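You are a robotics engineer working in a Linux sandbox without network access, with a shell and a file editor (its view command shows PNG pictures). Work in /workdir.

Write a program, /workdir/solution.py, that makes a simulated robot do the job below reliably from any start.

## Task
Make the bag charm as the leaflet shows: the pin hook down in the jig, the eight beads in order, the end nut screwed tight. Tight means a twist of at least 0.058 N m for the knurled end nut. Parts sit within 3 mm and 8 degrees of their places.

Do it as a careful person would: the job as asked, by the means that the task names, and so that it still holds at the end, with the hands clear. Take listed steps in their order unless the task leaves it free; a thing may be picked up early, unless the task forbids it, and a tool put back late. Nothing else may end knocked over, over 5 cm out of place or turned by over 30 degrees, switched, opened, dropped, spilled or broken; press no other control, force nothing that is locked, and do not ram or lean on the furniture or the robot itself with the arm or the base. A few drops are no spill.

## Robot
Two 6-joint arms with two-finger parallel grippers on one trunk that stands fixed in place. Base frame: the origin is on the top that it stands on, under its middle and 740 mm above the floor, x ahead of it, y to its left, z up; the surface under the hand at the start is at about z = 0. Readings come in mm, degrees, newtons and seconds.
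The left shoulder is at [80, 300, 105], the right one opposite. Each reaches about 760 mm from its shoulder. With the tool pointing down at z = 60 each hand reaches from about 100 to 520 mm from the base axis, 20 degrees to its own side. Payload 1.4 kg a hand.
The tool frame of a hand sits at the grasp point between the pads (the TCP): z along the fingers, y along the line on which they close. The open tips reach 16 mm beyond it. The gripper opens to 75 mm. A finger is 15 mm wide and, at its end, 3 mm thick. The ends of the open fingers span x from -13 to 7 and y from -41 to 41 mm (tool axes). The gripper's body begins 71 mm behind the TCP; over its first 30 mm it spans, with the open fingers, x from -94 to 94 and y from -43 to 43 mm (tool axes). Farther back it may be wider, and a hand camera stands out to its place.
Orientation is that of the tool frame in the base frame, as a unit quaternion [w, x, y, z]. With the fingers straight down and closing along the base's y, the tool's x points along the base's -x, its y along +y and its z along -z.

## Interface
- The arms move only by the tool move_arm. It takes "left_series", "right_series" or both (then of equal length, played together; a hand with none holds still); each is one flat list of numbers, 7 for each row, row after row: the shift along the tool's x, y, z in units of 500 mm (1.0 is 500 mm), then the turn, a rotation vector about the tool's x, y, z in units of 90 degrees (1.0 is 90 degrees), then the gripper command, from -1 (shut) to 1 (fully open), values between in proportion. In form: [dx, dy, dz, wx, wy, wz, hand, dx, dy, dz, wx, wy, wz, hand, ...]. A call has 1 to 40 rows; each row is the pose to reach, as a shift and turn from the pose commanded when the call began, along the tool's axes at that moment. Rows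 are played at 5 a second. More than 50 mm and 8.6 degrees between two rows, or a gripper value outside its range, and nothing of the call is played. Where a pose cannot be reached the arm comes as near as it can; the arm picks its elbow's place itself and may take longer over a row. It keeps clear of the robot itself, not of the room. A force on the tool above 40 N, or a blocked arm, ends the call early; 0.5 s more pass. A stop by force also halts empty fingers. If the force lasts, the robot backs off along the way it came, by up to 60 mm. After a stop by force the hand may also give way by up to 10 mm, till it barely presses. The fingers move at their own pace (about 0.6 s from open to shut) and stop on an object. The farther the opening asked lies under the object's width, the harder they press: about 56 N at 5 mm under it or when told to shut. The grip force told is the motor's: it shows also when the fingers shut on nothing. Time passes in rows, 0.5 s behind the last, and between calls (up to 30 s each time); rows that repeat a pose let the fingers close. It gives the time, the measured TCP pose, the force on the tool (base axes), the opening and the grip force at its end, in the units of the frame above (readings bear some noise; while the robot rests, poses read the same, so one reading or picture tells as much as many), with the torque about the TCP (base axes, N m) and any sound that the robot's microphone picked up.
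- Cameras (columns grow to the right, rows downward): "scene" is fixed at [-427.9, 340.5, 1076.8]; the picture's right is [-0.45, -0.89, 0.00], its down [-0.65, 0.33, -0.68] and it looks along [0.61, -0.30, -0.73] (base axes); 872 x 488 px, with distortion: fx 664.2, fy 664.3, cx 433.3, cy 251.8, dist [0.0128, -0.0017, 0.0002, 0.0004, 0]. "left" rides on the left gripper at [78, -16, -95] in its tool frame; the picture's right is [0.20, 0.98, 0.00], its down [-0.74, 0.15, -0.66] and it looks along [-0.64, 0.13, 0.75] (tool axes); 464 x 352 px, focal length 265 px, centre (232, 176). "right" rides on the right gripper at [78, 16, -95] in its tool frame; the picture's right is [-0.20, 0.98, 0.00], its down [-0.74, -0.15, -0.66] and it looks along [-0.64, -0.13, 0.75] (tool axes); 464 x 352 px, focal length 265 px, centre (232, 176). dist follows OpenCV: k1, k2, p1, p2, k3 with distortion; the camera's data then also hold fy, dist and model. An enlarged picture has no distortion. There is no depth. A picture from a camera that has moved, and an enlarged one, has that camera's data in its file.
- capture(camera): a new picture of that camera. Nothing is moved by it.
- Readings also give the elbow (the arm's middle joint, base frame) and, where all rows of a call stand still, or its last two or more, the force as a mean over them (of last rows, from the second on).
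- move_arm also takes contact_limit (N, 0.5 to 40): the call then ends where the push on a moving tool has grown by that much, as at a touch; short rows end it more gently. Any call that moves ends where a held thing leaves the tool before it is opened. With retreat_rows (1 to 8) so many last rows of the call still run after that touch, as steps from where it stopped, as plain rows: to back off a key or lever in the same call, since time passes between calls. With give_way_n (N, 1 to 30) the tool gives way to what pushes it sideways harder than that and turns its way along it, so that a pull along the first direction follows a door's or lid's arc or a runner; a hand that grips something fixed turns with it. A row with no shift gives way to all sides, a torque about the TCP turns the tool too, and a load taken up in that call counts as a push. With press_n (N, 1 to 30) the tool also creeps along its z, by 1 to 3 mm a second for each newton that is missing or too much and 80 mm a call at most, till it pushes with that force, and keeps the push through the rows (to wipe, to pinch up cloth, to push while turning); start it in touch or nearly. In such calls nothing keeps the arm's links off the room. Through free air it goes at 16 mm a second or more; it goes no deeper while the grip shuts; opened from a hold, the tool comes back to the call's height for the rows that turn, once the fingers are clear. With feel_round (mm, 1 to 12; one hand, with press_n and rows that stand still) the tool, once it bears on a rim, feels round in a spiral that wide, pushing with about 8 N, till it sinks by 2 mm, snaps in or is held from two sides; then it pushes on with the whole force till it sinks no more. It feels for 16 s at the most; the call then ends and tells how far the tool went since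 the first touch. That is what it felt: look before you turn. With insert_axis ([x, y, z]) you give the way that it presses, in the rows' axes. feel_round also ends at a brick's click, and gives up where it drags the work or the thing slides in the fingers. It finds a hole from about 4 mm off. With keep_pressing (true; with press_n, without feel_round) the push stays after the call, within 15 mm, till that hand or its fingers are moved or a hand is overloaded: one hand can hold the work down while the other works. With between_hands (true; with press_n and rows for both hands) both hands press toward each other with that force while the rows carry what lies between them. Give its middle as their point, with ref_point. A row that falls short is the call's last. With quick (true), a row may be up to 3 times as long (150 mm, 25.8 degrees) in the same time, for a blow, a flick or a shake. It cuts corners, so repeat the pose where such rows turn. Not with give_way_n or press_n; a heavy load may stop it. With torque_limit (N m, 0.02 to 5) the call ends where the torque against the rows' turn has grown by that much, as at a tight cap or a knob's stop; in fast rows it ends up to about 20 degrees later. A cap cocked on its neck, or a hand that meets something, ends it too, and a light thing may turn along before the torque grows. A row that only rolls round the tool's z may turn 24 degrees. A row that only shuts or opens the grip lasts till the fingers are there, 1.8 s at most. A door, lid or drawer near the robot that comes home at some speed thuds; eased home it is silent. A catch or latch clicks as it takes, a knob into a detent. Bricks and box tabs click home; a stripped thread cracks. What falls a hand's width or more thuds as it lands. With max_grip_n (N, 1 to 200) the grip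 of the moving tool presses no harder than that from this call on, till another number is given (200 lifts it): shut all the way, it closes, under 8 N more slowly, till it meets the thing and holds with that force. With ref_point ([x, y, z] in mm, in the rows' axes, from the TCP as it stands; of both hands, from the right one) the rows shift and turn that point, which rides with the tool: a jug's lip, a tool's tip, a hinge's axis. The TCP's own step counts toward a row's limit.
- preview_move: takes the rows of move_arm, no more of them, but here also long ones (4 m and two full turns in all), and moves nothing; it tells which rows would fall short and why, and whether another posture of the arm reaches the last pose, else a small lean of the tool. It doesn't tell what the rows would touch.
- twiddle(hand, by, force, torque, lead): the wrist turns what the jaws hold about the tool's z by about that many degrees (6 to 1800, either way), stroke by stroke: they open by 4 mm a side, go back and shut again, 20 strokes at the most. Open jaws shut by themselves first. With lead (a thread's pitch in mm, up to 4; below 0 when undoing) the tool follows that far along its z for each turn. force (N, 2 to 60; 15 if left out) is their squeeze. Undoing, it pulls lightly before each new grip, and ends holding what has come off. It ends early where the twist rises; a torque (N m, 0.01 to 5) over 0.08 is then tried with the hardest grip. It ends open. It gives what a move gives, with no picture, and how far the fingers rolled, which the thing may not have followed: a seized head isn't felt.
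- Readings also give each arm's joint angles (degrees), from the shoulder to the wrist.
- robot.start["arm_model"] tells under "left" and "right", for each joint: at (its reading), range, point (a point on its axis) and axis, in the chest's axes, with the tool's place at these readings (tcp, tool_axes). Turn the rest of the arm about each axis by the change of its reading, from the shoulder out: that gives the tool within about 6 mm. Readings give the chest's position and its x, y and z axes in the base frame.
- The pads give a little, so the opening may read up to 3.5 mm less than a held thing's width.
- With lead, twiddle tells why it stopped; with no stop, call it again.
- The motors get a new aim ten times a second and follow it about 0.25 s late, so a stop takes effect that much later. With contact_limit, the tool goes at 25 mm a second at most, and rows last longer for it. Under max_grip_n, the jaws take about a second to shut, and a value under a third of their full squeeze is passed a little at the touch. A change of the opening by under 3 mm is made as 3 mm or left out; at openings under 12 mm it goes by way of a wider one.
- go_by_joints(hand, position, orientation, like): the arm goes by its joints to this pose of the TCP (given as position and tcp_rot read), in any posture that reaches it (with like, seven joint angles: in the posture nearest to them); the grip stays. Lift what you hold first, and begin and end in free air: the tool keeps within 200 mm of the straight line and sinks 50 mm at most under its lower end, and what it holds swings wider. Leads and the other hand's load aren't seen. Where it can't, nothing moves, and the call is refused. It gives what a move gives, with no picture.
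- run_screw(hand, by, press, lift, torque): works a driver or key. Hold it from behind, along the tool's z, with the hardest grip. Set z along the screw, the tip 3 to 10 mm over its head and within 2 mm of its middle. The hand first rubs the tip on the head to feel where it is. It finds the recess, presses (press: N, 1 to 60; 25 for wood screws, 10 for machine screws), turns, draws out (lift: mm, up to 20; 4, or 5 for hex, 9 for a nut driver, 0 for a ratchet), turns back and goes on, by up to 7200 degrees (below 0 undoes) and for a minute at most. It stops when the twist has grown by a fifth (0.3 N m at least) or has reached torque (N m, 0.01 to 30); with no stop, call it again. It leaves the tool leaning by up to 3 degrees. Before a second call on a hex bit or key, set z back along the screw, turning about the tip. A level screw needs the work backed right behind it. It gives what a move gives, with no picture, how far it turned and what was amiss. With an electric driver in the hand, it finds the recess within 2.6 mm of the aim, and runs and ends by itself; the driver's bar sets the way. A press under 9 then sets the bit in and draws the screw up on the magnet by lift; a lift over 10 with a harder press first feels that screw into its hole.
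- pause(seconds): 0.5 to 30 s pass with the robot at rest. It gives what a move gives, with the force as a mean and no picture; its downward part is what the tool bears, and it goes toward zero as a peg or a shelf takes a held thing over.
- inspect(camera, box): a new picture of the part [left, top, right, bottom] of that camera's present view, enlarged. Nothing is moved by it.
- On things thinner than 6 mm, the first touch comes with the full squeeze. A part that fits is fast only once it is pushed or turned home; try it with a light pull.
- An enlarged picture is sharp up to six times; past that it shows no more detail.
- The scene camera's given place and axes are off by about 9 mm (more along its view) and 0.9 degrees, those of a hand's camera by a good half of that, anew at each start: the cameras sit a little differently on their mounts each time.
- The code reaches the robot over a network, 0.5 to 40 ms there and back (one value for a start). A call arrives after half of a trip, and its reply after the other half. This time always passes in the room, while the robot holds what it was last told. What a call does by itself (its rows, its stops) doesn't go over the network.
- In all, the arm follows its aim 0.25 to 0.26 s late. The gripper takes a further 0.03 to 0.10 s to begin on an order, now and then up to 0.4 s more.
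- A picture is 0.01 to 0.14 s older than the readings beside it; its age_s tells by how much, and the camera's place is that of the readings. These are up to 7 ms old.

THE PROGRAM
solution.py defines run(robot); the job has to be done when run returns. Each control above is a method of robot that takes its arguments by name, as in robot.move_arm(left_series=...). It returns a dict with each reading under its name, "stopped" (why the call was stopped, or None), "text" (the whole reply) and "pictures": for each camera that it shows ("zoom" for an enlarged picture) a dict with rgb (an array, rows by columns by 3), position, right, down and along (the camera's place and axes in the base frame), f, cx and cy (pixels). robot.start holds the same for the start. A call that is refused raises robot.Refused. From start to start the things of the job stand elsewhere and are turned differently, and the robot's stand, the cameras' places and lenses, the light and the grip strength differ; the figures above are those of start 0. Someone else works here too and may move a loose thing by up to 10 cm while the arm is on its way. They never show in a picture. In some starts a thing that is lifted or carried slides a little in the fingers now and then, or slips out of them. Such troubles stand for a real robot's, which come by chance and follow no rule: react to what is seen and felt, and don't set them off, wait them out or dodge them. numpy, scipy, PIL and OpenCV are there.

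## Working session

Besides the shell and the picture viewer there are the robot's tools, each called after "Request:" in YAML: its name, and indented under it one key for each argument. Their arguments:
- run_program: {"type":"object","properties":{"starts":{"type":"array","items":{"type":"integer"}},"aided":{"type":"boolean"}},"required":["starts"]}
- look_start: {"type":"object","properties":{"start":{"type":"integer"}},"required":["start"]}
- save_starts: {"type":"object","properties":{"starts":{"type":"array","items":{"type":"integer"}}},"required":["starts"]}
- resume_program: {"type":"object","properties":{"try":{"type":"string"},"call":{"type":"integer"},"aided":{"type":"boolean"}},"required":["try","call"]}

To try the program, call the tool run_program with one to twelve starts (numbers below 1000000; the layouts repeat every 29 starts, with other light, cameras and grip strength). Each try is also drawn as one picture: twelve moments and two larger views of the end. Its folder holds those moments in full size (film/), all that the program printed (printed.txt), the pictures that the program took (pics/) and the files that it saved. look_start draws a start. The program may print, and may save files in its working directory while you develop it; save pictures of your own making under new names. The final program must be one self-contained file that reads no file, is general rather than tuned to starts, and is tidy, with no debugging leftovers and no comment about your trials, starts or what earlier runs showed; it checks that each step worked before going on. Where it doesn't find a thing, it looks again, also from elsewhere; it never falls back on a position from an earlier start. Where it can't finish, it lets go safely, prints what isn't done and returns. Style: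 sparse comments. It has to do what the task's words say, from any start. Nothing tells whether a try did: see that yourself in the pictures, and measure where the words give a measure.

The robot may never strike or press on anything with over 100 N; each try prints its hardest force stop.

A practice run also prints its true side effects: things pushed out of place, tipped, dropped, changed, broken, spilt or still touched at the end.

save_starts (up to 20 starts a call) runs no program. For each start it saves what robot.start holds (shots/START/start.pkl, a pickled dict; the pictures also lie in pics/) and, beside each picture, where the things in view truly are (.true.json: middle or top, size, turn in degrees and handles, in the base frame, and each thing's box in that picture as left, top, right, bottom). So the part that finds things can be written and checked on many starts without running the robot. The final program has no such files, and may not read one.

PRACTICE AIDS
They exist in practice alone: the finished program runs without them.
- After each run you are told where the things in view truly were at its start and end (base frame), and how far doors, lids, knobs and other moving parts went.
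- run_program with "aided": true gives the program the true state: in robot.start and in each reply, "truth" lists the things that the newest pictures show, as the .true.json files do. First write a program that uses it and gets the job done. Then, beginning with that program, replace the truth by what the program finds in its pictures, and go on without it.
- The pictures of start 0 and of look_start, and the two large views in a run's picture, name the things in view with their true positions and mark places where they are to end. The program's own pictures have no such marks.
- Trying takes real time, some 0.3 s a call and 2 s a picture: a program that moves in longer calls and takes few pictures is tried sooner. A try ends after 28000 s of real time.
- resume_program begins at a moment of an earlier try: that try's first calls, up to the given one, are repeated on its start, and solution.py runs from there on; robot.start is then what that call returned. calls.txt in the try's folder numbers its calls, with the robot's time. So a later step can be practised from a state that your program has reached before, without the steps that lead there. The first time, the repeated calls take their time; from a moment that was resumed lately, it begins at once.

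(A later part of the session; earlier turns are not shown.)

```bash
cd /workdir; cat src/scene.py src/plan.py
```

```text
# --------------------------------------------------------------- the bench

class Part:
    def __init__(self, kind, pose):
        self.kind, (self.p, self.R) = kind, pose
        self.placed = False

    @property
    def pose(self):
        return self.p, self.R

    def spheres(self):
        return np.array([[0, 0, 0, 0.6 * max(self.kind.width, self.kind.height)]])

    def distance(self, points):
        x, y, z = np.moveaxis((points - self.p) @ self.R, -1, 0)
        half = self.kind.width / 2
        if self.kind.square:
            return to_box(np.stack([x, y, z], -1), 0, 0.0, half)
        d = np.stack([np.hypot(x, y) - half + 2, np.abs(z) - self.kind.height / 2 + 2], -1)
        return norm(np.maximum(d, 0)) + np.minimum(d.max(-1), 0) - 2


class Pin(Part):
    def __init__(self, pose):
        super().__init__(PIN, pose)

    def spheres(self):
        return np.array([(0, 0, z, 9) for z in np.arange(-19, PIN_TIP, 16)])

    def at(self, z):
        return self.p + z * self.R[:, 2]

    def distance(self, points):
        hook = to_box((points - self.p) @ self.R, -12.5 * UP, 0.0, np.array([8.8, 6, 15.5]))
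        return np.minimum(hook, to_rod(points, self.p, self.at(PIN_TIP), 1.5))


def to_fixture(points, pose, boxes):
    """Distance to boxes (x, y, half length, half width, height) that stand on the table."""
    local = (points - pose[0]) @ pose[1]
    return np.min([to_box(local, np.array([x, y, 0]), 0.0, np.array(half)) for x, y, *half in boxes], 0)


BOARD_BOXES = [(0, 0, 85, 60, 10)] + [(x, y, 1.5, 1.5, 16) for x in (-55, 0, 55) for y in (-30, 30)]
CLUTTER_TOP = 85.0
WALL = 535.0        # how far behind the jig the wall runs, on the leaflet's side
JIG_BOXES = [(0, 0, 40, 25, JIG_TOP), (0, 0, 62, 13, 3), (-51, 0, 5, 5, 6), (51, 0, 5, 5, 6)]
REST_BOXES = [(0, 0, 65, 20, 6), (-50, 0, 5, 20, 25), (50, 0, 5, 20, 25)]


def coarse_spheres(side, q):
    centres, radii = arm_spheres(*chain(side, q), hand_spheres(side, 75))
    keep = (radii > 8) | (np.arange(len(radii)) % 5 == 0)
    return centres[..., keep, :], radii[keep]


def leeway(arm, q, other=None, daring=0.0):
    """How far the arm is from where the robot's own guard, going by the motors' angles, would halt it."""
    centres, radii = coarse_spheres(arm.side, q)
    hand, reach = centres[..., :-10, :], radii[:-10] - daring
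    gaps = [to_rod(centres, *post) - radii - 16 for post in POSTS[:2]] + [to_feet(hand) - reach - 16]
    gaps += [to_rod(hand, *post) - reach - 28 for post in POSTS[2:]]
    gaps.append((norm(hand[..., None, :] - centres[..., None, -3:, :]) - radii[-3:]).min(-1) - reach - 10)
    if other:
        others, sizes = coarse_spheres(other.side, other.joints)
        gaps.append((norm(centres[..., None, :] - others) - sizes).min(-1) - radii - 52)
    return np.concatenate(gaps, -1).min(-1)


class Bench:
    """The cameras, the arms and what is known of the things on the table."""

    def __init__(self, robot):
        self.robot = robot
        self.arms = {side: Arm(robot, side) for side in SIDE}
        self.scene = FixedCamera(robot.start["pictures"]["scene"])
        self.cameras = [self.scene] + list(self.arms.values())
        self.tables = {}
        for camera in self.cameras:
            self.note_table(camera, robot.start["pictures"][camera.side]["rgb"])
        self.leaflet, self.leaflet_doubt = None, 70.0
        self.boards, self.jig, self.rest, self.clutter = [], None, None, None
        self.pin, self.parts, self.views = None, [], []
        self.grasp, self.tight, self.daring = None, False, 0.0

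    def other(self, arm):
        return self.arms["left" if arm.side == "right" else "right"]

    def add(self, part):
        if part.kind is PIN:
            self.pin = part
        else:
            self.parts.append(part)

    def remove(self, part):
        self.pin = None if part is self.pin else self.pin
        self.parts = [other for other in self.parts if other is not part]

    def charm(self):
        """The parts that are in place, from the pin up."""
        return [part for part in [self.pin] + self.parts if part is not None and part.placed]

    def stack_top(self):
        """How far up the pin the beads reach."""
        return COLLAR + sum(part.kind.height for part in self.charm()[1:] if part.kind is not NUT)

    def note_table(self, camera, rgb):
        colour = table_colour(rgb)
        if colour is not None:
            self.tables.setdefault(camera.side, []).append(colour)

    def make_view(self, camera, picture):
        seen = self.tables.get(camera.side) or sum(self.tables.values(), [])
        view = View(camera, picture, np.median(seen, 0))
        view.hands = [(arm, view.joints if arm is camera else arm.joints, arm.opening) for arm in self.arms.values()]
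        view.update()
        return view

    def capture(self, camera):
        picture = self.robot.capture(camera=camera.side)["pictures"][camera.side]
        self.note_table(camera, picture["rgb"])
        return self.make_view(camera, picture)

    def zoom(self, camera, uv, factor):
        size = np.array(self.robot.start["pictures"][camera.side]["rgb"].shape[1::-1])
        half = size / (2 * np.clip(factor, 1, 6))
        uv = np.clip(uv, half, size - half)
        box = np.r_[uv - half, uv + half].round(2).tolist()
        return self.make_view(camera, self.robot.inspect(camera=camera.side, box=box)["pictures"]["zoom"])

    def close_up(self, camera, place, radius):
        """An enlarged picture of what lies within radius of a place."""
        picture = self.robot.start["pictures"][camera.side]
        eye, axes = camera.camera_pose(camera.joints)
        v = (place - eye) @ axes
        uv = v[:2] / v[2] * picture["f"] + [picture["cx"], picture["cy"]]
        return self.zoom(camera, uv, len(picture["rgb"]) / 2 / (radius * picture["f"] * norm(v) / v[2] ** 2))

    def hidden(self, view):
        """The pixels in which the robot or the leaflet may show."""
        mask = paint_hull(view, leaflet_points(*self.leaflet, self.leaflet_doubt / 2))
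        for arm, q, opening in view.hands:
            mask |= paint_spheres(view, *arm.spheres(q, opening))
        for a, b, radius in POSTS:
            mask |= paint_spheres(view, np.linspace(a, b, int(norm(b - a) / 25) + 2), np.full(99, radius))
        if view.camera is self.scene:
            dark = cv2.blur(view.rgb[..., 0], (5, 5)) < 0.6 * np.exp(view.table[0])
            size = int(view.f / 35)
            mask |= cv2.dilate(cv2.erode(dark.astype(np.uint8), np.ones((size, size))), np.ones((2 * size,) * 2)) > 0
        return mask

    def fixtures(self):
        found = [(board, BOARD_BOXES) for board in self.boards] + [(self.jig, JIG_BOXES), (self.rest, REST_BOXES)]
        return [(pose, boxes) for pose, boxes in found if pose is not None]

    def ground(self, p):
        """The level of what lies under a point."""
        under = [boxes[0][4] for pose, boxes in self.fixtures() if to_fixture(p * [1, 1, 0], pose, boxes[:1]) < 0]
        return max(under, default=0.0)

    def distance(self, points, without=()):
        """From points to the nearest thing that is not an arm."""
        foot, yaw = self.leaflet
        slide = spin(2, yaw) @ X * self.leaflet_doubt
        d = [to_leaflet(points, foot + s * slide, yaw) - self.leaflet_doubt / 4 for s in (-1, 1)]
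        d = np.min(d + [to_feet(points), points[..., 2] - (CLUTTER_TOP if self.clutter is None else 0)], 0)
        if self.jig is not None:
            centre, R = self.jig
            d = np.minimum(d, WALL - (points - centre) @ R[:, 1] * np.sign((foot - centre) @ R[:, 1]))
        low = points[..., 2] < 90
        for pose, boxes in self.fixtures():
            if not any(pose is thing for thing in without):
                near = low & (norm(points - pose[0]) < 190)
                d[near] = np.minimum(d[near], to_fixture(points[near], pose, boxes))
        if self.clutter is not None and not any(self.clutter is thing for thing in without):
            d = np.minimum(d, np.hypot(Mosaic.at(self.clutter, points), np.maximum(points[..., 2] - CLUTTER_TOP, 0)))
        for thing in self.parts + [self.pin]:
            if thing is not None and not any(thing is other for other in without):
                near = norm(points - thing.p) < (260 if thing is self.pin else 90)
                d[near] = np.minimum(d[near], thing.distance(points[near]))
        return d

    def clearance(self, arm, q, opening=None, without=()):
        """The least gap between the arm and anything else: as it is, or empty at the given opening."""
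        if opening is None:
            hand = np.r_[hand_spheres(arm.side, max(arm.opening, arm.grip)), arm.load]
        else:
            hand = hand_spheres(arm.side, opening)
        centres, radii = arm_spheres(*arm.links(q), hand)
        room = (self.distance(centres[..., :-3, :], without) - 1.15 * radii[:-3]).min(-1)
        other = None if any(self.other(arm) is thing for thing in without) else self.other(arm)
        if other:
            bulky = (radii > 8) | (np.arange(len(radii)) % 5 == 0)
            room = np.minimum(room, (self.to_arm(other, centres[..., bulky, :]) - radii[bulky]).min(-1) - 15)
        for refused in arm.refused:
            room = np.minimum(room, 8 * (np.abs(q - refused).max(-1) / DEG - 4))
        return np.minimum(room, 4 * leeway(arm, q, other, self.daring))

    def to_arm(self, arm, points, q=None):
        centres, radii = arm.spheres(arm.joints if q is None else q, arm.opening)
        bulky = (radii > 5) | (np.arange(len(radii)) % 5 == 0)
        return (norm(points[..., None, :] - centres[bulky]) - radii[bulky]).min(-1)

    def sight(self, eyes, target, arms, without=(), skip=5.0):
        """How clear the lines from eyes to the target are: the least gap beside them, per distance from it."""
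        steps = skip + np.array([0, 3, 7, 12, 20, 30, 45, 60, 80, 100, 125, 150, 180, 220, 270, 330, 400, 480])
        steps = np.minimum(steps, norm(eyes - target)[..., None] - 40)
        points = target + unit(eyes - target)[..., None, :] * steps[..., None]
        gaps = np.min([self.distance(points, without)] + [self.to_arm(arm, points) for arm in arms], 0)
        return (gaps / np.minimum(steps, 60)).min(-1)

    def make_room(self, arm, q, margin):
        """Parks the other arm if it is in the way of these joint angles, or of any in a row of them."""
        if (self.clearance(arm, q) < np.minimum(self.clearance(arm, q, without=[self.other(arm)]), margin)).any():
            self.park(self.other(arm), q)

    def travel(self, arm, q, margin=22.0, **options):
        """Takes the arm to these joint angles; the other arm gives way if it has to."""
        self.make_room(arm, q, margin)
        try:
            path = find_path(arm.joints, q, lambda qs: self.clearance(arm, qs), margin)
        except Trouble:
            self.park(self.other(arm), q)
            path = find_path(arm.joints, q, lambda qs: self.clearance(arm, qs), margin / 2)
        arm.follow(path[1:], **options)

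    def polar_pose(self, arm, inward, radius, height, swing, tilt):
        """Joints for a pose given about the shoulder (degrees), drawn in until it is clear; or None."""
        direction = -SIDE[arm.side] * inward * DEG
        radii = np.arange(radius, 130, -20.0)
        points = shoulder(arm.side) * [1, 1, 0] + radii[:, None] * (spin(2, direction) @ X) + height * UP
        q, room = arm.reach(points, orient(direction - SIDE[arm.side] * swing * DEG, tilt * DEG))
        good = np.flatnonzero((room > 4) & (self.clearance(arm, q) > 18))
        return q[good[0]] if len(good) else None

    def park(self, arm, others_goal=None):
        """Folds the arm beside its foot, clear of where the other arm is to go."""
        other = self.other(arm)
        for inward in (-60, -80, -30, 0, 30, 60, -110, 90):
            q = self.polar_pose(arm, inward, 190, 190, 0, 15)
            if q is None:
                continue
            centres, radii = arm.spheres(q, arm.opening)
            goals = np.reshape([] if others_goal is None else others_goal, (-1, 6))
            if all((self.to_arm(other, centres, goal) - radii).min() > 65 for goal in goals):
                return arm.follow(find_path(arm.joints, q, lambda qs: self.clearance(arm, qs), 22)[1:])

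    def viewpoint(self, arm, target, merit, ranges, without, skip):
        """The merit of the best place for the arm's camera, how clear the sight is there, and its joint angles."""
        heading, tilt, far = grid(np.arange(0, 360, 10) * DEG, np.arange(-20, 75, 10) * DEG, ranges)
        R, other = orient(heading, tilt), self.other(arm)
        busy = len(other.load) > 0
        place, axes = arm.camera_in_tool()
        way = R @ unit(axes @ [0, -0.15, 1])
        eye = target - far[:, None] * way
        q, room = arm.reach(eye - R @ place, R)
        keep = (room > 6) & ((eye - R @ place)[:, 2] > 60)
        keep[keep] = self.clearance(arm, q[keep], 75, [] if busy else [other]) > 22
        if not keep.any():
            return -np.inf, -1, None
        q, eye, far, way = q[keep], eye[keep], far[keep], way[keep]
        clear = np.minimum(self.sight(eye, target, [other] * busy, without, skip), 0.15)
        score = merit(-way) + 8 * clear - far / 700 - 0.15 * np.abs(q - arm.joints).max(1)
        return score.max(), clear[score.argmax()], q[score.argmax()]

    def look(self, target, merit, ranges=(190, 240, 300, 370), without=(), skip=5.0):
        """Points an empty hand's camera at the target from the direction with most merit; gives that arm."""
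        options = {}
        for arm in sorted(self.arms.values(), key=lambda arm: abs(norm((target - shoulder(arm.side))[:2]) - 300)):
            if not len(arm.load) and all(clear < 0.1 for _, clear, _ in options.values()):
                options[arm] = self.viewpoint(arm, target, merit, ranges, without, skip)
        arm = max(options, key=lambda arm: options[arm][0])
        (_, clear, q), other = options[arm], self.other(arm)
        if q is None:
            raise Trouble("no place to look from")
        if self.sight(arm.camera_pose(q)[0], target, [other], without, skip) < clear - 0.01:
            self.park(other, q)
        if np.abs(q - arm.joints).max() > 4 * DEG or arm.grip < 70:
            self.travel(arm, q, grip=75)
        return arm


# ---------------------------------------------------------------- planning

LIFT, RETREAT = 50.0, 40.0


class Grasp:
    """How an arm holds a part: the part's place and axes in the tool's axes."""

    def __init__(self, arm, part, p, R, width, opening):
        self.arm, self.part, self.p, self.R = arm, part, p, R
        self.width, self.opening = width, opening

    def tool(self, p, R):
        """The tool's pose that gives the part this pose."""
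        R = R @ self.R.T
        return p - R @ self.p, R

    def held(self):
        p, R = self.arm.pose
        return p + R @ self.p, R @ self.R

    def note(self, p, R):
        """Takes this as the part's present pose."""
        place, axes = self.arm.pose
        self.p, self.R = (p - place) @ axes, axes.T @ R
        spheres = self.part.spheres()
        self.arm.load = np.c_[self.p + spheres[:, :3] @ self.R.T, spheres[:, 3]]

    def bring(self, p, R, **options):
        return self.arm.go(*self.tool(p, R), **options)


def ways_to_take(part, anyhow):
    """Tool axes in the part's axes, the point on its axis to grip and the width there.

    Taken anyhow, it may be held by its ends, or by a hand that is rolled to reach far.
    """
    kind, tilts = part.kind, np.arange(-180, 180, 5) * DEG
    if kind is PIN:
        around, tilt, station = grid(np.arange(0, 360, 10) * DEG, tilts, [36.0, 50, 65, 80, 95])
        return orient(around, tilt), station, np.full(len(tilt), kind.width)
    axes = orient(*grid(np.arange(0, 360, 90 if kind.square else 10) * DEG, tilts))
    if anyhow and not kind.square:
        heading, tilt, roll = grid(np.arange(-90, 90, 5) * DEG, np.array([47.5, 50]) * DEG, np.array([-30, -20, 20, 30]) * DEG)
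        axes = np.r_[axes, part.R.T @ orient(heading, tilt) @ spin(2, roll)]
    by_ends = np.reshape([spin(0, s * np.pi / 2) @ orient(0.0, tilts) for s in (-1, 1) if anyhow], (-1, 3, 3))
    widths = np.r_[np.full(len(axes), kind.width), np.full(len(by_ends), kind.height)]
    return np.r_[axes, by_ends], np.zeros(len(widths)), widths


def lift_from(arm, p):
    """The way up from a place; at arm's length it slants inward."""
    outward = (p - shoulder(arm.side)) * [1, 1, 0]
    return LIFT * UP - unit(outward) * np.maximum(norm(outward) - 610, 0)[..., None] / 2


def grasps(bench, arm, part, anyhow, without):
    """The ways in which the arm can take the part where it lies, with their merits."""
    axes, station, width = ways_to_take(part, anyhow)
    way, depth = grid(np.flatnonzero((part.R @ axes)[:, 2, 2] < (-0.62 if anyhow else -0.67)), [9.0, 11, 12.5, 14, 14.8])
    R = part.R @ axes[way]
    point = np.c_[np.where(R[:, 2, 0] > 0.3, -1.5, np.interp(depth, [9, 15], [-1.5, 1.5])), 0 * depth, depth]
    hold = point - station[way, None] * axes[way, 2]
    p = part.p - np.einsum("nij,nj->ni", R, hold)
    up = lift_from(arm, p)
    q, room = arm.reach(np.array([p, p - 15 * R[..., 2], p - LIFT * R[..., 2], p + 0.3 * up, p + up]), R)
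    room, gap, play = room.min(0), np.zeros(len(p)), np.zeros(len(p))
    without = [part, bench.other(arm), *without]
    deepest = np.full(len(axes), np.inf)
    for size, deep in itertools.product(np.unique(width), np.unique(depth)):
        test = np.flatnonzero((room > 4) & (width[way] == size) & (depth == deep) & (deepest[way] > deep - 2.2))
        for slack in (5.0, 9.0, 16.0):
            found = bench.clearance(arm, q[0, test], size + slack + 3, without)
            test, found = test[found > 1], found[found > 1]
            clear = bench.clearance(arm, q[1:, test], size + slack + 3, without).min(0) > 2
            test = test[clear]
            gap[test], play[test] = found[clear], slack
        deepest[way[test]] = np.minimum(deepest[way[test]], deep)
    merit = (0.2 * np.minimum(gap, 4) + 0.08 * play + 0.03 * np.minimum(room, 25) - 0.25 * np.maximum(depth - 10, 0)
             - 0.01 * station[way] - 2 * np.abs(R[:, 2, 1]))
    merit[play > 0] += 0.08 * np.minimum(leeway(arm, q[0, play > 0]), 15)
    return [(merit[i], Grasp(arm, part, hold[i], axes[way[i]].T, width[way[i]], width[way[i]] + play[i]))
            for i in np.flatnonzero(play > 0)]


def placing(bench, grasp, axes, places, need, merit=0.0):
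    """The best of these axes for taking the part down through the places, the first `need` at least.

    Gives its merit, the axes, the first place and the last clear one; or None.
    """
    arm = grasp.arm
    places = np.broadcast_to(places, (len(axes),) + np.shape(places)[-2:])
    p, R = grasp.tool(places, axes[:, None])
    q, room = arm.reach(p, R)
    room = np.minimum.accumulate(np.minimum(room, arm.reach(p[:, -1:] - RETREAT * R[..., 2], R)[1] + 3), 1)
    merit = merit + 0.03 * np.minimum(room[:, need - 1], 25)
    rows = np.flatnonzero((room[:, need - 1] > 5) & (merit > -5))
    rows = rows[np.argsort(-merit[rows])[:24]]
    gap = np.minimum.accumulate(bench.clearance(arm, q[rows], grasp.width + 10, [grasp.part, bench.other(arm)]), 1)
    count = np.sum((gap > 1.5) & (room[rows] > 5), 1)
    options = [(merit[i] + 0.005 * norm(places[i, n - 1] - places[i, 0]) + 0.1 * min(clear, 5),
                axes[i], places[i, 0], places[i, n - 1]) for i, n, clear in zip(rows, count, gap[:, need - 1]) if n >= need]
    return max(options, key=lambda option: option[0], default=None)


def plan(bench, part, goal, anyhow=False, without=()):
    """The best grasp from which goal(grasp) finds a placing, or None."""
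    best = {}
    for arm in bench.arms.values():
        for merit, grasp in grasps(bench, arm, part, anyhow, without):
            pose = np.r_[grasp.R[:, 2], grasp.R[:, 0] if part.kind is PIN else [], grasp.p @ grasp.R[:, 2] // 15]
            key = arm, tuple(np.round(pose if part.kind is PIN else pose[:3], 2))
            if key not in best or merit > best[key][0]:
                best[key] = merit, grasp
    options = [(merit + found[0], grasp) for merit, grasp in best.values() for found in [goal(grasp)] if found]
    return max(options, key=lambda option: option[0], default=(0, None))[1]


def into_jig(bench):
    centre, R = bench.jig
    places = centre + (JIG_TOP + np.array([[50], [35], [15], [0]])) * UP
    return lambda grasp: placing(bench, grasp, R @ spin(2, [0, np.pi]), places, 4)


def slant_merit(grasp):
    return -1.5 * np.abs(grasp.R[0, 2] * np.sign(grasp.R[2, 2]) - 0.45)


def onto_pin(bench, kind, seat):
    """The goal of a bead whose middle is to come to this height on the pin."""
    axes = bench.jig[1] @ spin(2, np.arange(0, 360, 90 if kind.square else 10) * DEG)
    axes = np.r_[axes, axes @ spin(0, np.pi)]
    heights = np.arange(seat, PIN_TIP + kind.height / 2 + 32, 6.0)[::-1]
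    need = np.sum(heights > PIN_TIP - kind.height / 2 - 10)
    places = bench.pin.p + heights[:, None] * bench.pin.R[:, 2]
    return lambda grasp: placing(bench, grasp, axes, places, need, slant_merit(grasp))


def clear_turns(bench, grasp, place):
    """The longest clockwise row of yaws that a part held upright can take at a place and above it."""
    arm, yaws = grasp.arm, np.arange(0, -720, -5) * DEG
    q, room = arm.reach(*grasp.tool(place + np.array([[[0]], [[15]], [[32]]]) * UP, spin(2, yaws[:72])))
    good = (room > 5).all(0)
    if good.any():
        good[good] = bench.clearance(arm, q[:, good], grasp.opening, [grasp.part, bench.pin, bench.other(arm)]).min(0) > 1.5
    rows = ndimage.label(np.tile(good, 2))[0]
    yaws = yaws[rows == np.bincount(rows, rows > 0).argmax()] if good.any() else yaws[:0]
    return yaws[max(0, len(yaws) - 29) // 2:][:29]


def onto_thread(bench, place):
    """The goal of the nut: over the pin, with room to turn it clockwise."""
    def goal(grasp):
        yaws = clear_turns(bench, grasp, place)
        return (len(yaws) / 20 + slant_merit(grasp), spin(2, yaws[1]), place + 30 * UP, place) if len(yaws) > 8 else None
    return goal


def crown_grasp(bench, part, place):
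    """A grasp of the charm's top at a place that leaves room to turn, and its yaws."""
    options = [Grasp(arm, part, 13.3 * UP, orient(0.0, tilt * DEG).T, part.kind.width, 26.0)
               for tilt in (30, 25, 35, 40) for arm in bench.arms.values()]
    options = [(grasp, clear_turns(bench, grasp, place)) for grasp in options]
    grasp, yaws = max(options, key=lambda option: min(len(option[1]), 22))
    if len(yaws) < 9:
        raise Trouble("there is no room at the top of the charm")
    return grasp, yaws


def free_spot(bench, arm, part):
    inward, radius = grid(np.arange(-40, 100, 5) * DEG, np.arange(220, 400, 20.0))
    spots = shoulder(arm.side) * [1, 1, 0] + radius[:, None] * (spin(2, -SIDE[arm.side] * inward) @ X)
    radii = np.arange(0, 130 if part.kind is PIN else 80, 12)
    heights = bench.distance(spots[:, None, None] + np.array([ring(r, 24, 24) for r in radii]), [part]).min(2)
    return spots[np.argmax(np.cumprod(heights > 22, 1).sum(1) - norm(spots - bench.jig[0]) / 200)]


def handy_way(bench, arm, spot, part):
    """The direction in which a part lies best at a spot: away from the arm, or for the pin one that lets it reach the jig."""
    outward = unit((spot - shoulder(arm.side)) * [1, 1, 0])
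    for angle in (90, -90, 125, -125, 0, 180) if part.kind is PIN else ():
        way = spin(2, -SIDE[arm.side] * angle * DEG) @ outward
        if plan(bench, Pin(lying_pin(spot + 4.5 * UP, way, np.pi / 2)), into_jig(bench), without=[part]):
            return way, 1.0
    return outward, 0.2 if part.kind is PIN else 1.0


def onto_table(bench, part):
    """The goal of a part that is put down in a free place, upright or lying so that it can be taken well."""
    spots = {arm: free_spot(bench, arm, part) for arm in bench.arms.values()}
    ways = {arm: handy_way(bench, arm, spot, part) for arm, spot in spots.items()}
    heading, tilt = grid(np.arange(0, 360, 15) * DEG, np.arange(-45, 46, 5) * DEG)
    kind, is_pin = part.kind, part.kind is PIN

    def goal(grasp):
        axes, (way, worth) = orient(heading, tilt) @ grasp.R, ways[grasp.arm]
        if 0.1 < abs(grasp.R[1, 2]) < 0.9 and not is_pin:
            axes = np.r_[axes, spin(2, np.unique(heading)) @ part.R]
        axis = axes[..., 2]
        slant, along = np.arccos(np.clip(axis[:, 2], -1, 1)) / DEG, unit(axis[:, :2]) @ way[:2]
        if kind.name not in ("nut", "pin"):
            slant, along = np.minimum(slant, 180 - slant), np.abs(along)
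        merit = np.select([slant < (0 if is_pin else 16), np.abs(slant - 90) < (3 if is_pin else 31), slant > 170],
                          [4 - slant / 10, 2 * worth * along - np.abs(slant - 90) / 20, -9.0 if is_pin else -3.0], -9.0)
        low = np.full(len(axes), 7.5) if is_pin else -(axes[:, 2] @ kind.shape.points.T).min(1)
        places = spots[grasp.arm] - 60 * is_pin * axis[:, None] + (low[:, None] + [LIFT, 20, 1.5])[..., None] * UP
        return placing(bench, grasp, axes, places, 3, merit)
    return goal
```

```bash
cd /workdir; cat src/arm.py src/world.py src/find.py
```

```text
# -------------------------------------------------------------------- arms

def picture_axes(picture):
    axes = np.array([picture["right"], picture["down"], picture["along"]], float).T
    return Rotation.from_matrix(axes).as_matrix()


class Arm:
    """One arm with its camera. Joint angles are the motors'; poses are true ones, by the calibration."""

    # joint offsets, sag per N m, camera shift and turn, shift and tilt of the arm's foot, wrist play
    USUAL = np.r_[np.array([0, 0.4, 0, 0, 0, 0, 0, 0.03, 0.08, 0.2, 0.6, 0]) * DEG, np.zeros(6), 2.7, 0, 0,
                  np.array([0, -0.9, 0.3]) * DEG]
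    SPREAD = np.r_[np.array([1, 0.7, 0.7, 2.8, 1.8, 3, 0.001, 0.06, 0.1, 0.4, 0.6, 0.3]) * DEG, 3.5, 3.5, 9.0,
                   [0.5 * DEG] * 3, 3.5, 3.0, 3.0, np.array([0.35, 0.4, 0.2]) * DEG]

    def __init__(self, robot, side):
        self.robot, self.side = robot, side
        self.errors = self.USUAL.copy()
        self.reading = robot.start
        self.aim = self.read_pose()
        self.grip, self.load, self.refused = self.opening, np.zeros((0, 4)), []
        picture = robot.start["pictures"][side]
        p, R = self.aim
        self.mount = R.T @ (picture["position"] - p), R.T @ picture_axes(picture)

    @property
    def opening(self):
        return self.reading[self.side + "_opening"]

    def read_pose(self):
        w, *xyz = self.reading[self.side + "_tcp_rot"]
        return np.array(self.reading[self.side + "_position"]), Rotation.from_quat(xyz + [w]).as_matrix()

    @property
    def joints(self):
        return ik(self.side, *self.read_pose())[0]

    @property
    def aimed_joints(self):
        return ik(self.side, *self.aim)[0]

    @property
    def pose(self):
        return self.pose_at(self.joints)

    @property
    def aimed_pose(self):
        return self.pose_at(self.aimed_joints)

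    def joint_error(self, q, errors):
        load = gravity_load(self.side, q)
        return errors[:6] + errors[6:12] * load + np.eye(6)[4] * errors[23] * np.tanh(load / 0.1)

    def foot(self, errors):
        place, tilt = shoulder(self.side) * [1, 1, 0], turn([*errors[21:23], 0])
        return place + errors[18:21] + 235 * errors[3] * X - tilt @ place, tilt

    def links(self, q, errors=None):
        errors = self.errors if errors is None else errors
        points, R = chain(self.side, q + self.joint_error(q, errors))
        shift, tilt = self.foot(errors)
        return shift + points @ tilt.T, tilt @ R

    def pose_at(self, q, errors=None):
        points, R = self.links(q, errors)
        return points[..., 4, :], R

    def reach(self, p, R):
        """Joint angles for a pose, and the room that the motors have left there in degrees."""
        shift, tilt = self.foot(self.errors)
        bent, room = ik(self.side, (p - shift) @ tilt, tilt.T @ R)
        q = bent - self.joint_error(bent - self.joint_error(bent - self.errors[:6], self.errors), self.errors)
        return q, np.minimum(joint_room(q), room + 3)

    def spheres(self, q, opening):
        return arm_spheres(*self.links(q), np.r_[hand_spheres(self.side, opening), self.load])

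    def camera_in_tool(self, errors=None):
        errors = self.errors if errors is None else errors
        return self.mount[0] + self.mount[1] @ errors[12:15], self.mount[1] @ turn(errors[15:18])

    def camera_pose(self, q, errors=None):
        p, R = self.pose_at(q, errors)
        shift, axes = self.camera_in_tool(errors)
        return p + R @ shift, R @ axes

    def picture_joints(self, picture):
        R = picture_axes(picture) @ self.mount[1].T
        return ik(self.side, picture["position"] - R @ self.mount[0], R)[0]

    def play(self, joints, grips=None, **options):
        """Plays joint angles as rows; gives why a limit among the options stopped them, or None."""
        points, axes = fk(self.side, joints)
        grips = np.broadcast_to(self.grip if grips is None else grips, len(joints))
        for first in range(0, len(joints), 40):
            part = slice(first, first + 40)
            p, R = self.aim
            rows = np.c_[(points[part] - p) @ R / 500, rotvec(R.T @ axes[part]) / (np.pi / 2),
                         np.clip(grips[part] / 37.5 - 1, -1, 1)]
            self.reading = self.robot.move_arm(**{self.side + "_series": rows.ravel().tolist()}, **options)
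            self.aim, self.grip = (points[part][-1], axes[part][-1]), grips[part][-1]
            why = self.reading["stopped"]
            if why and "limit" in "".join(options) and self.opening > 1:
                self.aim = self.read_pose()
                return why
            if why or (self.strayed(2.5) and any("out of reach" in key for key in self.reading)):
                self.aim = self.read_pose()
                self.refused.append(joints[part][-1])
                raise Trouble(why or "the arm fell short of a pose")
        return None

    def strayed(self, by):
        p, R = self.read_pose()
        return norm(p - self.aim[0]) + 150 * norm(rotvec(R.T @ self.aim[1])) > by

    def pace(self, joints, step):
        """Rows along a finely sampled way: even steps, eased at both ends."""
        points, axes = fk(self.side, joints)
        turns = norm(rotvec(np.swapaxes(axes[:-1], 1, 2) @ axes[1:]))
        cost = np.maximum(norm(np.diff(points, axis=0)) / step, turns / min(7.5 * DEG, step * 0.5 * DEG))
        cost = np.r_[0, np.cumsum(cost + 1e-9)]
        count = int(np.ceil(cost[-1])) + 1
        speed = np.ones(count)
        speed[[0, -1]] = 0.5
        at = np.cumsum(speed) / speed.sum() * cost[-1]
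        return np.stack([np.interp(at, cost, j) for j in joints.T], 1)

    def follow(self, corners, step=36.0, grip=None):
        corners = [self.aimed_joints] + list(corners)
        fine = np.concatenate([np.linspace(a, b, 40) for a, b in zip(corners, corners[1:])])
        self.play(self.pace(fine, step), grip)
        if self.strayed(10):
            self.aim = self.read_pose()

    def line(self, p, R=None, step=12.0, grip=None, **options):
        """Moves the aim straight to a pose."""
        p0, R0 = self.aimed_pose
        share = np.linspace(0, 1, 30)[:, None]
        swing = np.zeros(3) if R is None else rotvec(R0.T @ R)
        joints, room = self.reach(p0 + share * (p - p0), R0 @ turn(share * swing))
        if room.min() < min(0, room[0] - 0.5):
            raise Trouble("a pose is out of reach")
        return self.play(self.pace(joints, step), grip, **options)

    def shift(self, by, swing=(0, 0, 0), **options):
        p, R = self.aimed_pose
        return self.line(p + by, turn(swing) @ R, **options)

    def go(self, p, R=None, tolerance=0.7, tries=3, **options):
        """Moves straight until the pose that is read is the given one."""
        R = self.pose[1] if R is None else R
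        for _ in range(tries):
            why = self.shift(p - self.pose[0], rotvec(R @ self.pose[1].T), **options)
            if why or norm(p - self.pose[0]) < tolerance:
                return why

    def set_grip(self, opening, **options):
        return self.play(np.array([self.aimed_joints] * 2), opening, **options)


# --------------------------------------------------------------- obstacles

LEAFLET_WIDTH, LEAFLET_LENGTH, LEAFLET_LEAN = 420.0, 297.0, 27 * DEG
# the camera mast and the arms' feet, as rods with a radius
POSTS = [(0 * UP, 40 * UP, 52), (0 * UP, np.array([-90.0, 0, 700]), 36)]
POSTS += [(shoulder(side) * [1, 1, 0], shoulder(side), 48) for side in SIDE]


def hand_spheres(side, opening):
    """The gripper as rows of x, y, z and radius in the tool's axes."""
    finger = [(14.4, (-3.5, 0.5, 4.4), 1.6), (10, (-7, -1, 4.6), 1.9), (5, (-11.5, -3.5, 4.6), 2.2),
              (-1, (-16, -6, 4.3), 2.6), (-8, (-20, -8, 3.5), 3.5), (-17, (-23, -10, 2), 6),
              (-30, (-30, -15, 0), 9), (-48, (-44, -23, -2), 13)]
    rows = [(x, s * (opening / 2 + r), z, r) for z, xs, r in finger for x in xs for s in (-1, 1)]
    rows += [(x, y, -86, 19) for x in (-77, -55, -33, -11) for y in (-26, 0, 26)]
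    rows += [(-44, 0, -120, 34), (-44, 0, -166, 42), (82, -16 * SIDE[side], -100, 21),
             (50, -10 * SIDE[side], -115, 11), (15, -5 * SIDE[side], -128, 11)]
    return np.array(rows, float)


def arm_spheres(points, R, hand):
    """Centres and radii of spheres that cover an arm's links; the hand's come first."""
    centres = [points[..., 4:, :] + hand[:, :3] @ np.swapaxes(R, -1, -2)]
    radii = [hand[:, 3]]
    for link, shares, radius in ((2, (0, 0.5), 44), (1, (0, 0.2, 0.4, 0.6, 0.8), 44), (0, (0.3, 0.55, 0.8), 38)):
        a, b = points[..., link:link + 1, :], points[..., link + 1:link + 2, :]
        centres.append(a + np.array(shares)[:, None] * (b - a))
        radii.append([radius] * len(shares))
    return np.concatenate(centres, -2), np.concatenate(radii)


def to_box(points, centre, yaw, half):
    d = np.abs((points - centre) @ spin(2, yaw)) - half
    return norm(np.maximum(d, 0)) + np.minimum(d.max(-1), 0)


def to_rod(points, a, b, radius):
    along = np.clip((points - a) @ (b - a) / max((b - a) @ (b - a), 1e-9), 0, 1)
    return norm(points - a - along[..., None] * (b - a)) - radius


def to_feet(points):
    plates = [to_box(points, shoulder(side) * [1, 1, 0], 0.0, np.array([37, 102, 20])) for side in SIDE]
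    return np.min(plates + [to_rod(points, *post) for post in POSTS], 0)


def to_leaflet(points, foot, yaw):
    """The leaflet's lower edge runs along its x through foot; it leans back toward its y."""
    x, y, z = np.moveaxis((points - foot) @ spin(2, yaw), -1, 0)
    d = np.stack([z * np.sin(LEAFLET_LEAN) - y * np.cos(LEAFLET_LEAN), np.abs(x) - LEAFLET_WIDTH / 2,
                  z - LEAFLET_LENGTH * np.cos(LEAFLET_LEAN)], -1)
    return norm(np.maximum(d, 0)) + np.minimum(d.max(-1), 0)


def find_path(start, goal, clearance, margin):
    """Joint-space corners of a short way that keeps the margin, except near its ends."""
    ends = clearance(np.array([start, goal])) - 1.0

    def clear(a, b):
        q = np.linspace(a, b, int(np.abs(b - a).sum() / (3 * DEG)) + 2)
        allowed = np.minimum(ends[0] + 150 * np.abs(q - start).max(1), ends[1] + 150 * np.abs(q - goal).max(1))
        return np.all(clearance(q) >= np.minimum(margin, allowed))

    def raised(q, by):
        return np.clip(q + by * np.array([0, -1.0, 0.2, 0.3, 0, 0]), [-9, -1.2, 0.6, -1.4, -9, -9], [9, 9, 2.9, 1.4, 9, 9])

    ways = [[]]
    for by in np.array([6, 12, 20, 30, 45]) * DEG:
        ways += [[raised((start + goal) / 2, by)], [raised(start, by), raised(goal, by)]]
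    rng = np.random.default_rng(0)
    for spread in np.linspace(10, 45, 300) * DEG:
        vias = np.array([start, goal]) + rng.normal(0, spread, (2, 6)) * [0.6, 1, 1, 1, 0.6, 0.6]
        vias = raised(vias, spread)
        if joint_room(vias).min() > 5:
            ways += [list(vias[:1]), list(vias[1:]), list(vias)]
    for vias in ways:
        path = [start] + vias + [goal]
        if all(clear(a, b) for a, b in zip(path, path[1:])):
            return path
    raise Trouble("no clear way for the arm")


# ---------------------------------------------------------- finding things

def resting_poses(kind, p):
    if kind.square:
        return upright_poses(kind, p)
    slants = [(0, 0)] + [(tilt, yaw) for tilt, step in ((25, 60), (50, 36), (70, 30)) for yaw in range(0, 360, step)]
    return [(p, spin(2, yaw * DEG) @ spin(1, tilt * DEG)) for tilt, yaw in slants + [(90, y) for y in range(0, 180, 15)]]


def lowest(kind, pose):
    return pose[0][2] + (kind.shape.points @ pose[1][2]).min()


def levelled(kind, R):
    """The axes, set exactly upright or lying where they nearly are."""
    z = R[:, 2]
    if kind.square:
        z = R[:, np.abs(R[2]).argmax()]
    flat = min((np.sign(z[2]) * UP, unit(z * [1, 1, 0])), key=lambda way: -way @ z)
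    return turn(np.cross(z, flat)) @ R if flat @ z > np.cos(6 * DEG) else R


def settle(bench, view, kind, pose):
    """Slides a pose along the line of sight until the part rests on what lies under it."""
    p, R = pose[0], levelled(kind, pose[1])
    ray = unit(p - view.eye)
    options = {level: p + ray * (level - lowest(kind, (p, R))) / ray[2] for level in (0, REST_TOP, BOARD_TOP, JIG_TOP)}
    level = min(options, key=lambda z: norm(options[z] - p) + 40 * (bench.ground(options[z]) != z))
    return options[level], R


def has_colour(view, kind, pose):
    """Whether what shows inside the part's outline is coloured like it."""
    p, R = pose
    rim = trace(outline(p + kind.shape.points @ R.T, view.eye), 2.0)[0]
    points = np.concatenate([p + share * (rim - p) for share in (0.25, 0.5, 0.7, 0.85)])
    points = points[view.inside(view.project(points)) & ~view.covered(points)]
    if len(points) < 10:
        return False
    colours = sample(view.colours(), view.project(points))
    if kind.name == "nut":
        return all(bead_coloured(colours, name).mean() < 0.25 for name in ("teal", "purple", "orange", "pink", "green", "gold"))
    if kind.name == "white":
        return (is_tint(colours, "grey", 0.25) & (colours[:, 0] > 0)).mean() > 0.35
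    return bead_coloured(colours, kind.name).mean() > (0.1 if kind.name == "gold" else 0.25)


def is_shown(view, kind, fit):
    least = {"nut": 0.41, "white": 0.4, "gold": 0.33}.get(kind.name, 0.25)
    return fit.score > least and fit.shown > 0.5 and fit.one_sided < 0.55 and has_colour(view, kind, fit.pose)


def recognise(bench, view, kind, place, reach):
    """The pose of a resting part near a place, or None."""
    grain = max(0.5, 1.2 * view.depth(place) / view.f)
    poses = resting_poses(kind, place)
    matches = match(view, kind.shape, poses[:1], reach, grain) + match(view, kind.shape, poses[1:], reach, grain, 5)
    fits = [Fit([view], kind.shape, pose, [6, 6, 6, 0.25, 0.25, 0.25], reach=2.4 * grain) for _, pose in matches]
    fits = [fit for fit in fits if is_shown(view, kind, fit) and -12 < lowest(kind, fit.pose) - bench.ground(fit.p) < 14]
    if not fits:
        return None
    return settle(bench, view, kind, max(fits, key=lambda fit: fit.evidence + 5 * (abs(fit.R[2, 2]) > 0.99)).pose)


def hole_contrast(view, part, direction):
    """How much the middle of a part's face differs from the rest of that face."""
    face, axes = part.p + direction * part.kind.height / 2, axes_along(direction)
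    colours = view.colours()
    core, rest = (sample(colours, view.project(face + np.concatenate([ring(r, 0, 16) for r in radii]) @ axes.T))
                  for radii in ((0.6, 1.3, 2.0), (4.0, 5.0)))
    return float(np.percentile(norm(core - np.median(rest, 0)), 70) - np.median(norm(rest - np.median(rest, 0))))


def find_hole(bench, part, view):
    """Turns the nut's or the cube's axes so that the hole opens at its lower end."""
    x, y, z = part.R.T
    faces = sorted([x, y, z, -x, -y, -z] if part.kind.square else [z, -z], key=lambda face: -face[2])
    for _ in range(4):
        for face in list(faces):
            centre = part.p + face * part.kind.height / 2
            if (face @ unit(view.eye - centre) > 0.3 and bench.sight(view.eye, centre, [], [part], 3.0) > 0.15
                    and not view.covered(centre[None])[0]):
                holed = hole_contrast(view, part, face) > 0.2
                faces = [face] if holed else [f for f in faces if f @ face < 0.5 and (f @ face > -0.5 or not part.kind.square)]
                if all(abs(f @ faces[0]) > 0.5 for f in faces) and len(faces) < (3 if part.kind.square else 2):
                    across = min((x, y, z), key=lambda axis: abs(axis @ faces[0]))
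                    part.R = np.c_[across, np.cross(-faces[0], across), -faces[0]]
                    return
        open_faces = [f for f in faces if f[2] > -0.5]
        face = max(open_faces or faces, key=lambda f: bench.sight(part.p + 200 * unit(f + UP), part.p + 8 * f, [], [part], 3.0))
        arm = bench.look(part.p + 8 * face, lambda way: 2 * np.minimum(way @ face, 0.7), without=[part], skip=3.0)
        view = bench.close_up(arm, part.p, 22)
        fit = search(view, part.kind.shape, [part.pose], 8, [4, 4, 4, 0.03, 0.03, 0.03])
        if fit:
            view.slide(part.p - fit.p)
    raise Trouble(f"the hole of the {part.kind.name} part was not seen")


def slanting(tried):
    """The merit of looking down at half a right angle, from another side than before."""
    return lambda way: -2 * np.abs(way[:, 2] - 0.7) - sum(np.maximum(way @ other - 0.6, 0) * 3 for other in tried)


def examine(bench, part):
    """Looks at a resting part from near and corrects its pose; tells whether it is there."""
    tried = []
    for _ in range(2):
        view = bench.close_up(bench.look(part.p, slanting(tried), without=[part]), part.p, 28)
        tried.append(unit(view.eye - part.p))
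        pose = recognise(bench, view, part.kind, part.p, 12)
        if pose:
            part.p, part.R = pose
            if part.kind.square or part.kind.name == "nut":
                find_hole(bench, part, view)
            return True
    return False


def on_an_edge(bench, place):
    """Whether a place is on the outline of a fixture or of the clutter, where spots show that are no parts."""
    outlines = [to_box((place - p) @ R, 0, 0.0, np.array([*boxes[0][2:4], 999])) for (p, R), boxes in bench.fixtures()]
    return np.abs(outlines).min() < 7 or Mosaic.at(bench.clutter, place) < 20 or to_feet(place) < 8


def candidates(bench, kind, views, near):
    """Places where the views show something that may be this part and is not yet accounted for."""
    masks = [bench.hidden(view) for view in views]
    blobs = np.reshape([view.on_level(uv, 12) for view, mask in zip(views, masks)
                        for name, uv, _ in colour_blobs(view, mask) if name == kind.name], (-1, 3))
    blobs = [np.median(blobs[members], 0) for members in clusters(blobs, 15, 6)] if len(blobs) else []
    spots = sorted(Mosaic(views, masks, 13).spots(120), key=lambda spot: on_an_edge(bench, spot))
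    x, y = grid([-64, -21, 21, 64], [-40, 0, 40])
    cells = [place for p, R in bench.boards for place in p + np.c_[x, y, 0 * x + 19] @ R.T]
    things, fresh = [part.p for part in bench.parts], []
    for place in blobs + spots + cells:
        above = place[None] * [1, 1, 0] + 20 * UP
        if (all(norm(place[:2] - p[:2]) > 15 for p in things) and min(norm(place - shoulder(side)) for side in SIDE) < 740
                and bench.distance(above, bench.parts + bench.boards)[0] > 2):
            things.append(place)
            fresh.append(place)
    if near is not None:
        fresh.sort(key=lambda place: norm(place[:2] - near[:2]) > 130)
    return fresh[:12] + [place for place in fresh[12:] if bench.ground(place) == BOARD_TOP or kind.name == "nut"][:30]


def hunt(bench, kind, views, near, moves):
    """Checks the candidates in close-ups, first from the scene camera, then from up to moves places of an arm."""
    places = candidates(bench, kind, views, near)
    for move in range(moves + 1):
        if not places:
            break
        try:
            camera = bench.look(places[0], slanting([]), (240, 300, 370), skip=15.0) if move else bench.scene
        except Trouble:
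            places.pop(0)
            continue
        whole = bench.zoom(camera, (0, 0), 1)
        hidden, checked = bench.hidden(whole), [0]
        for number, place in enumerate(places):
            uv = whole.project(place)
            if whole.inside(uv, 25) and not hidden[int(uv[1]), int(uv[0])] and (not move or norm(place - whole.eye) < 400):
                checked.append(number)
                pose = recognise(bench, bench.close_up(camera, place, 40), kind, place, 24)
                if pose and all(norm(pose[0] - part.p) > 12 for part in bench.parts):
                    bench.parts.append(Part(kind, pose))
                    return bench.parts[-1]
        places = [place for number, place in enumerate(places) if not move or number not in checked]
    return None


def fresh_views(bench, near):
    """Yields ever wider sets of views: around the place where a thing was lost, then of the whole table."""
    if near is None:
        yield bench.views
    else:
        views = []
        for _ in range(3):
            arm = bench.look(near, slanting([unit(view.eye - near) for view in views]), (300, 370), skip=30.0)
            views.append(bench.capture(arm))
        yield views
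    for poses in (OUTSKIRTS, SURVEY + OUTSKIRTS):
        views = list(look_round(bench, poses))
        yield views + scene_tiles(bench)


def find_part(bench, kind, near=None):
    for views in fresh_views(bench, near):
        part = hunt(bench, kind, views, near, 5)
        if part:
            return part
    raise Trouble(f"a {kind.name} part was not found")


def lay_pin(bench, view, pose):
    """The pose of a pin that shows like this and rests on its rest or on the ground."""
    p, R = pose
    uv = view.project(np.array([p, p + PIN_TIP * R[:, 2]]))
    ends = view.on_level(uv, PIN_RESTING)
    if bench.rest is None or to_fixture(ends.mean(0) * [1, 1, 0], bench.rest, REST_BOXES[:1]) > 0:
        ends = np.array([view.on_level(at, bench.ground(view.on_level(at, 10)) + r) for at, r in zip(uv, (6, 1.3))])
    return ends[0], turn(np.cross(R[:, 2], unit(ends[1] - ends[0]))) @ R


def lying_pin(middle, way, roll=0.0):
    return middle - 60 * way, np.c_[UP, np.cross(way, UP), way] @ spin(2, roll)


def rolled(views, pose):
    """The fit of the hook at that turn about the pin's length at which it shows best."""
    p, R = pose
    fits = [Fit(views, HOOK, (p, R @ spin(2, roll * DEG)), [0.3] * 3 + [0.005, 0.005, 0.04], R, reach=0.8)
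            for roll in range(-90, 90, 10)]
    return max(fits, key=lambda fit: fit.score)


def examine_pin(bench, middle, way):
    """Looks for the pin about a place, along a direction either way; notes its pose and tells whether it is there."""
    tried = []
    poses = [lying_pin(middle, spin(2, yaw * DEG) @ way * sense, roll)
             for yaw in np.arange(-6, 7, 1.5) for sense in (-1, 1) for roll in (0, np.pi / 2)]
    for _ in range(2):
        arm = bench.look(middle, lambda ways: slanting(tried)(ways) - np.abs(ways @ way), (300, 370), [bench.pin], 12.0)
        whole = bench.close_up(arm, middle, 120)
        tried.append(unit(whole.eye - middle))
        fits = [search(whole, shape, poses, 40, [6, 6, 6, 0.05, 0.05, 0.05], grain=0.7, count=5) for shape in (PIN.shape, PIN_ENDS)]
        if None in fits:
            continue
        p, R = lay_pin(bench, whole, max(fits, key=lambda fit: fit.score).pose)
        arm = bench.look(p, lambda ways: slanting([])(ways) - 2 * np.abs(ways @ R[:, 2] + 0.4), without=[bench.pin], skip=12.0)
        near = bench.close_up(arm, p, 40)
        for reach in (12, 28):
            fit = search(near, SHANK, [(p, R)], reach, [3, 3, 3, 0.003, 0.01, 0.01], R[:, [2, 0, 1]])
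            hook = fit and rolled([near], fit.pose)
            if hook and min(hook.score, fit.score) > 0.25 and abs(hook.R[:, 1] @ unit(near.eye - p)) > 0.2:
                bench.pin = Pin(lay_pin(bench, near, hook.pose))
                return True
    return False


def streaks(bench, views):
    """The middles and directions of thin straight streaks on the table, the plainest first."""
    found = []
    for view in views:
        mosaic = Mosaic([view], [bench.hidden(view)], 4)
        odd = mosaic.oddness() * cv2.erode(mosaic.seen.astype(np.uint8), np.ones((5, 5)))
        free = to_fixture(mosaic.places, bench.jig, JIG_BOXES) > 10
        found += mosaic.rectangles(odd * free, np.array([60, 2.6]), 3)
    lines = []
    for score, (p, R) in sorted(found, key=lambda line: -line[0]):
        if score > 0.04 and all(norm(across(p - q, way)) > 15 or abs(R[:, 0] @ way) < 0.98 for q, way in lines):
            lines.append((p + 4 * UP, R[:, 0]))
    return lines


def find_pin(bench, near=None):
    if bench.pin is not None:
        near = bench.pin.at(60)
        if examine_pin(bench, near, unit(bench.pin.R[:, 2] * [1, 1, 0])):
            return
    elif near is None and bench.rest is not None:
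        near = bench.rest[0] + PIN_RESTING * UP
        if examine_pin(bench, near, bench.rest[1][:, 0]):
            return
    bench.pin = None
    for views in fresh_views(bench, near):
        if any(examine_pin(bench, *line) for line in streaks(bench, views)[:4]):
            return
    raise Trouble("the pin was not found")
```

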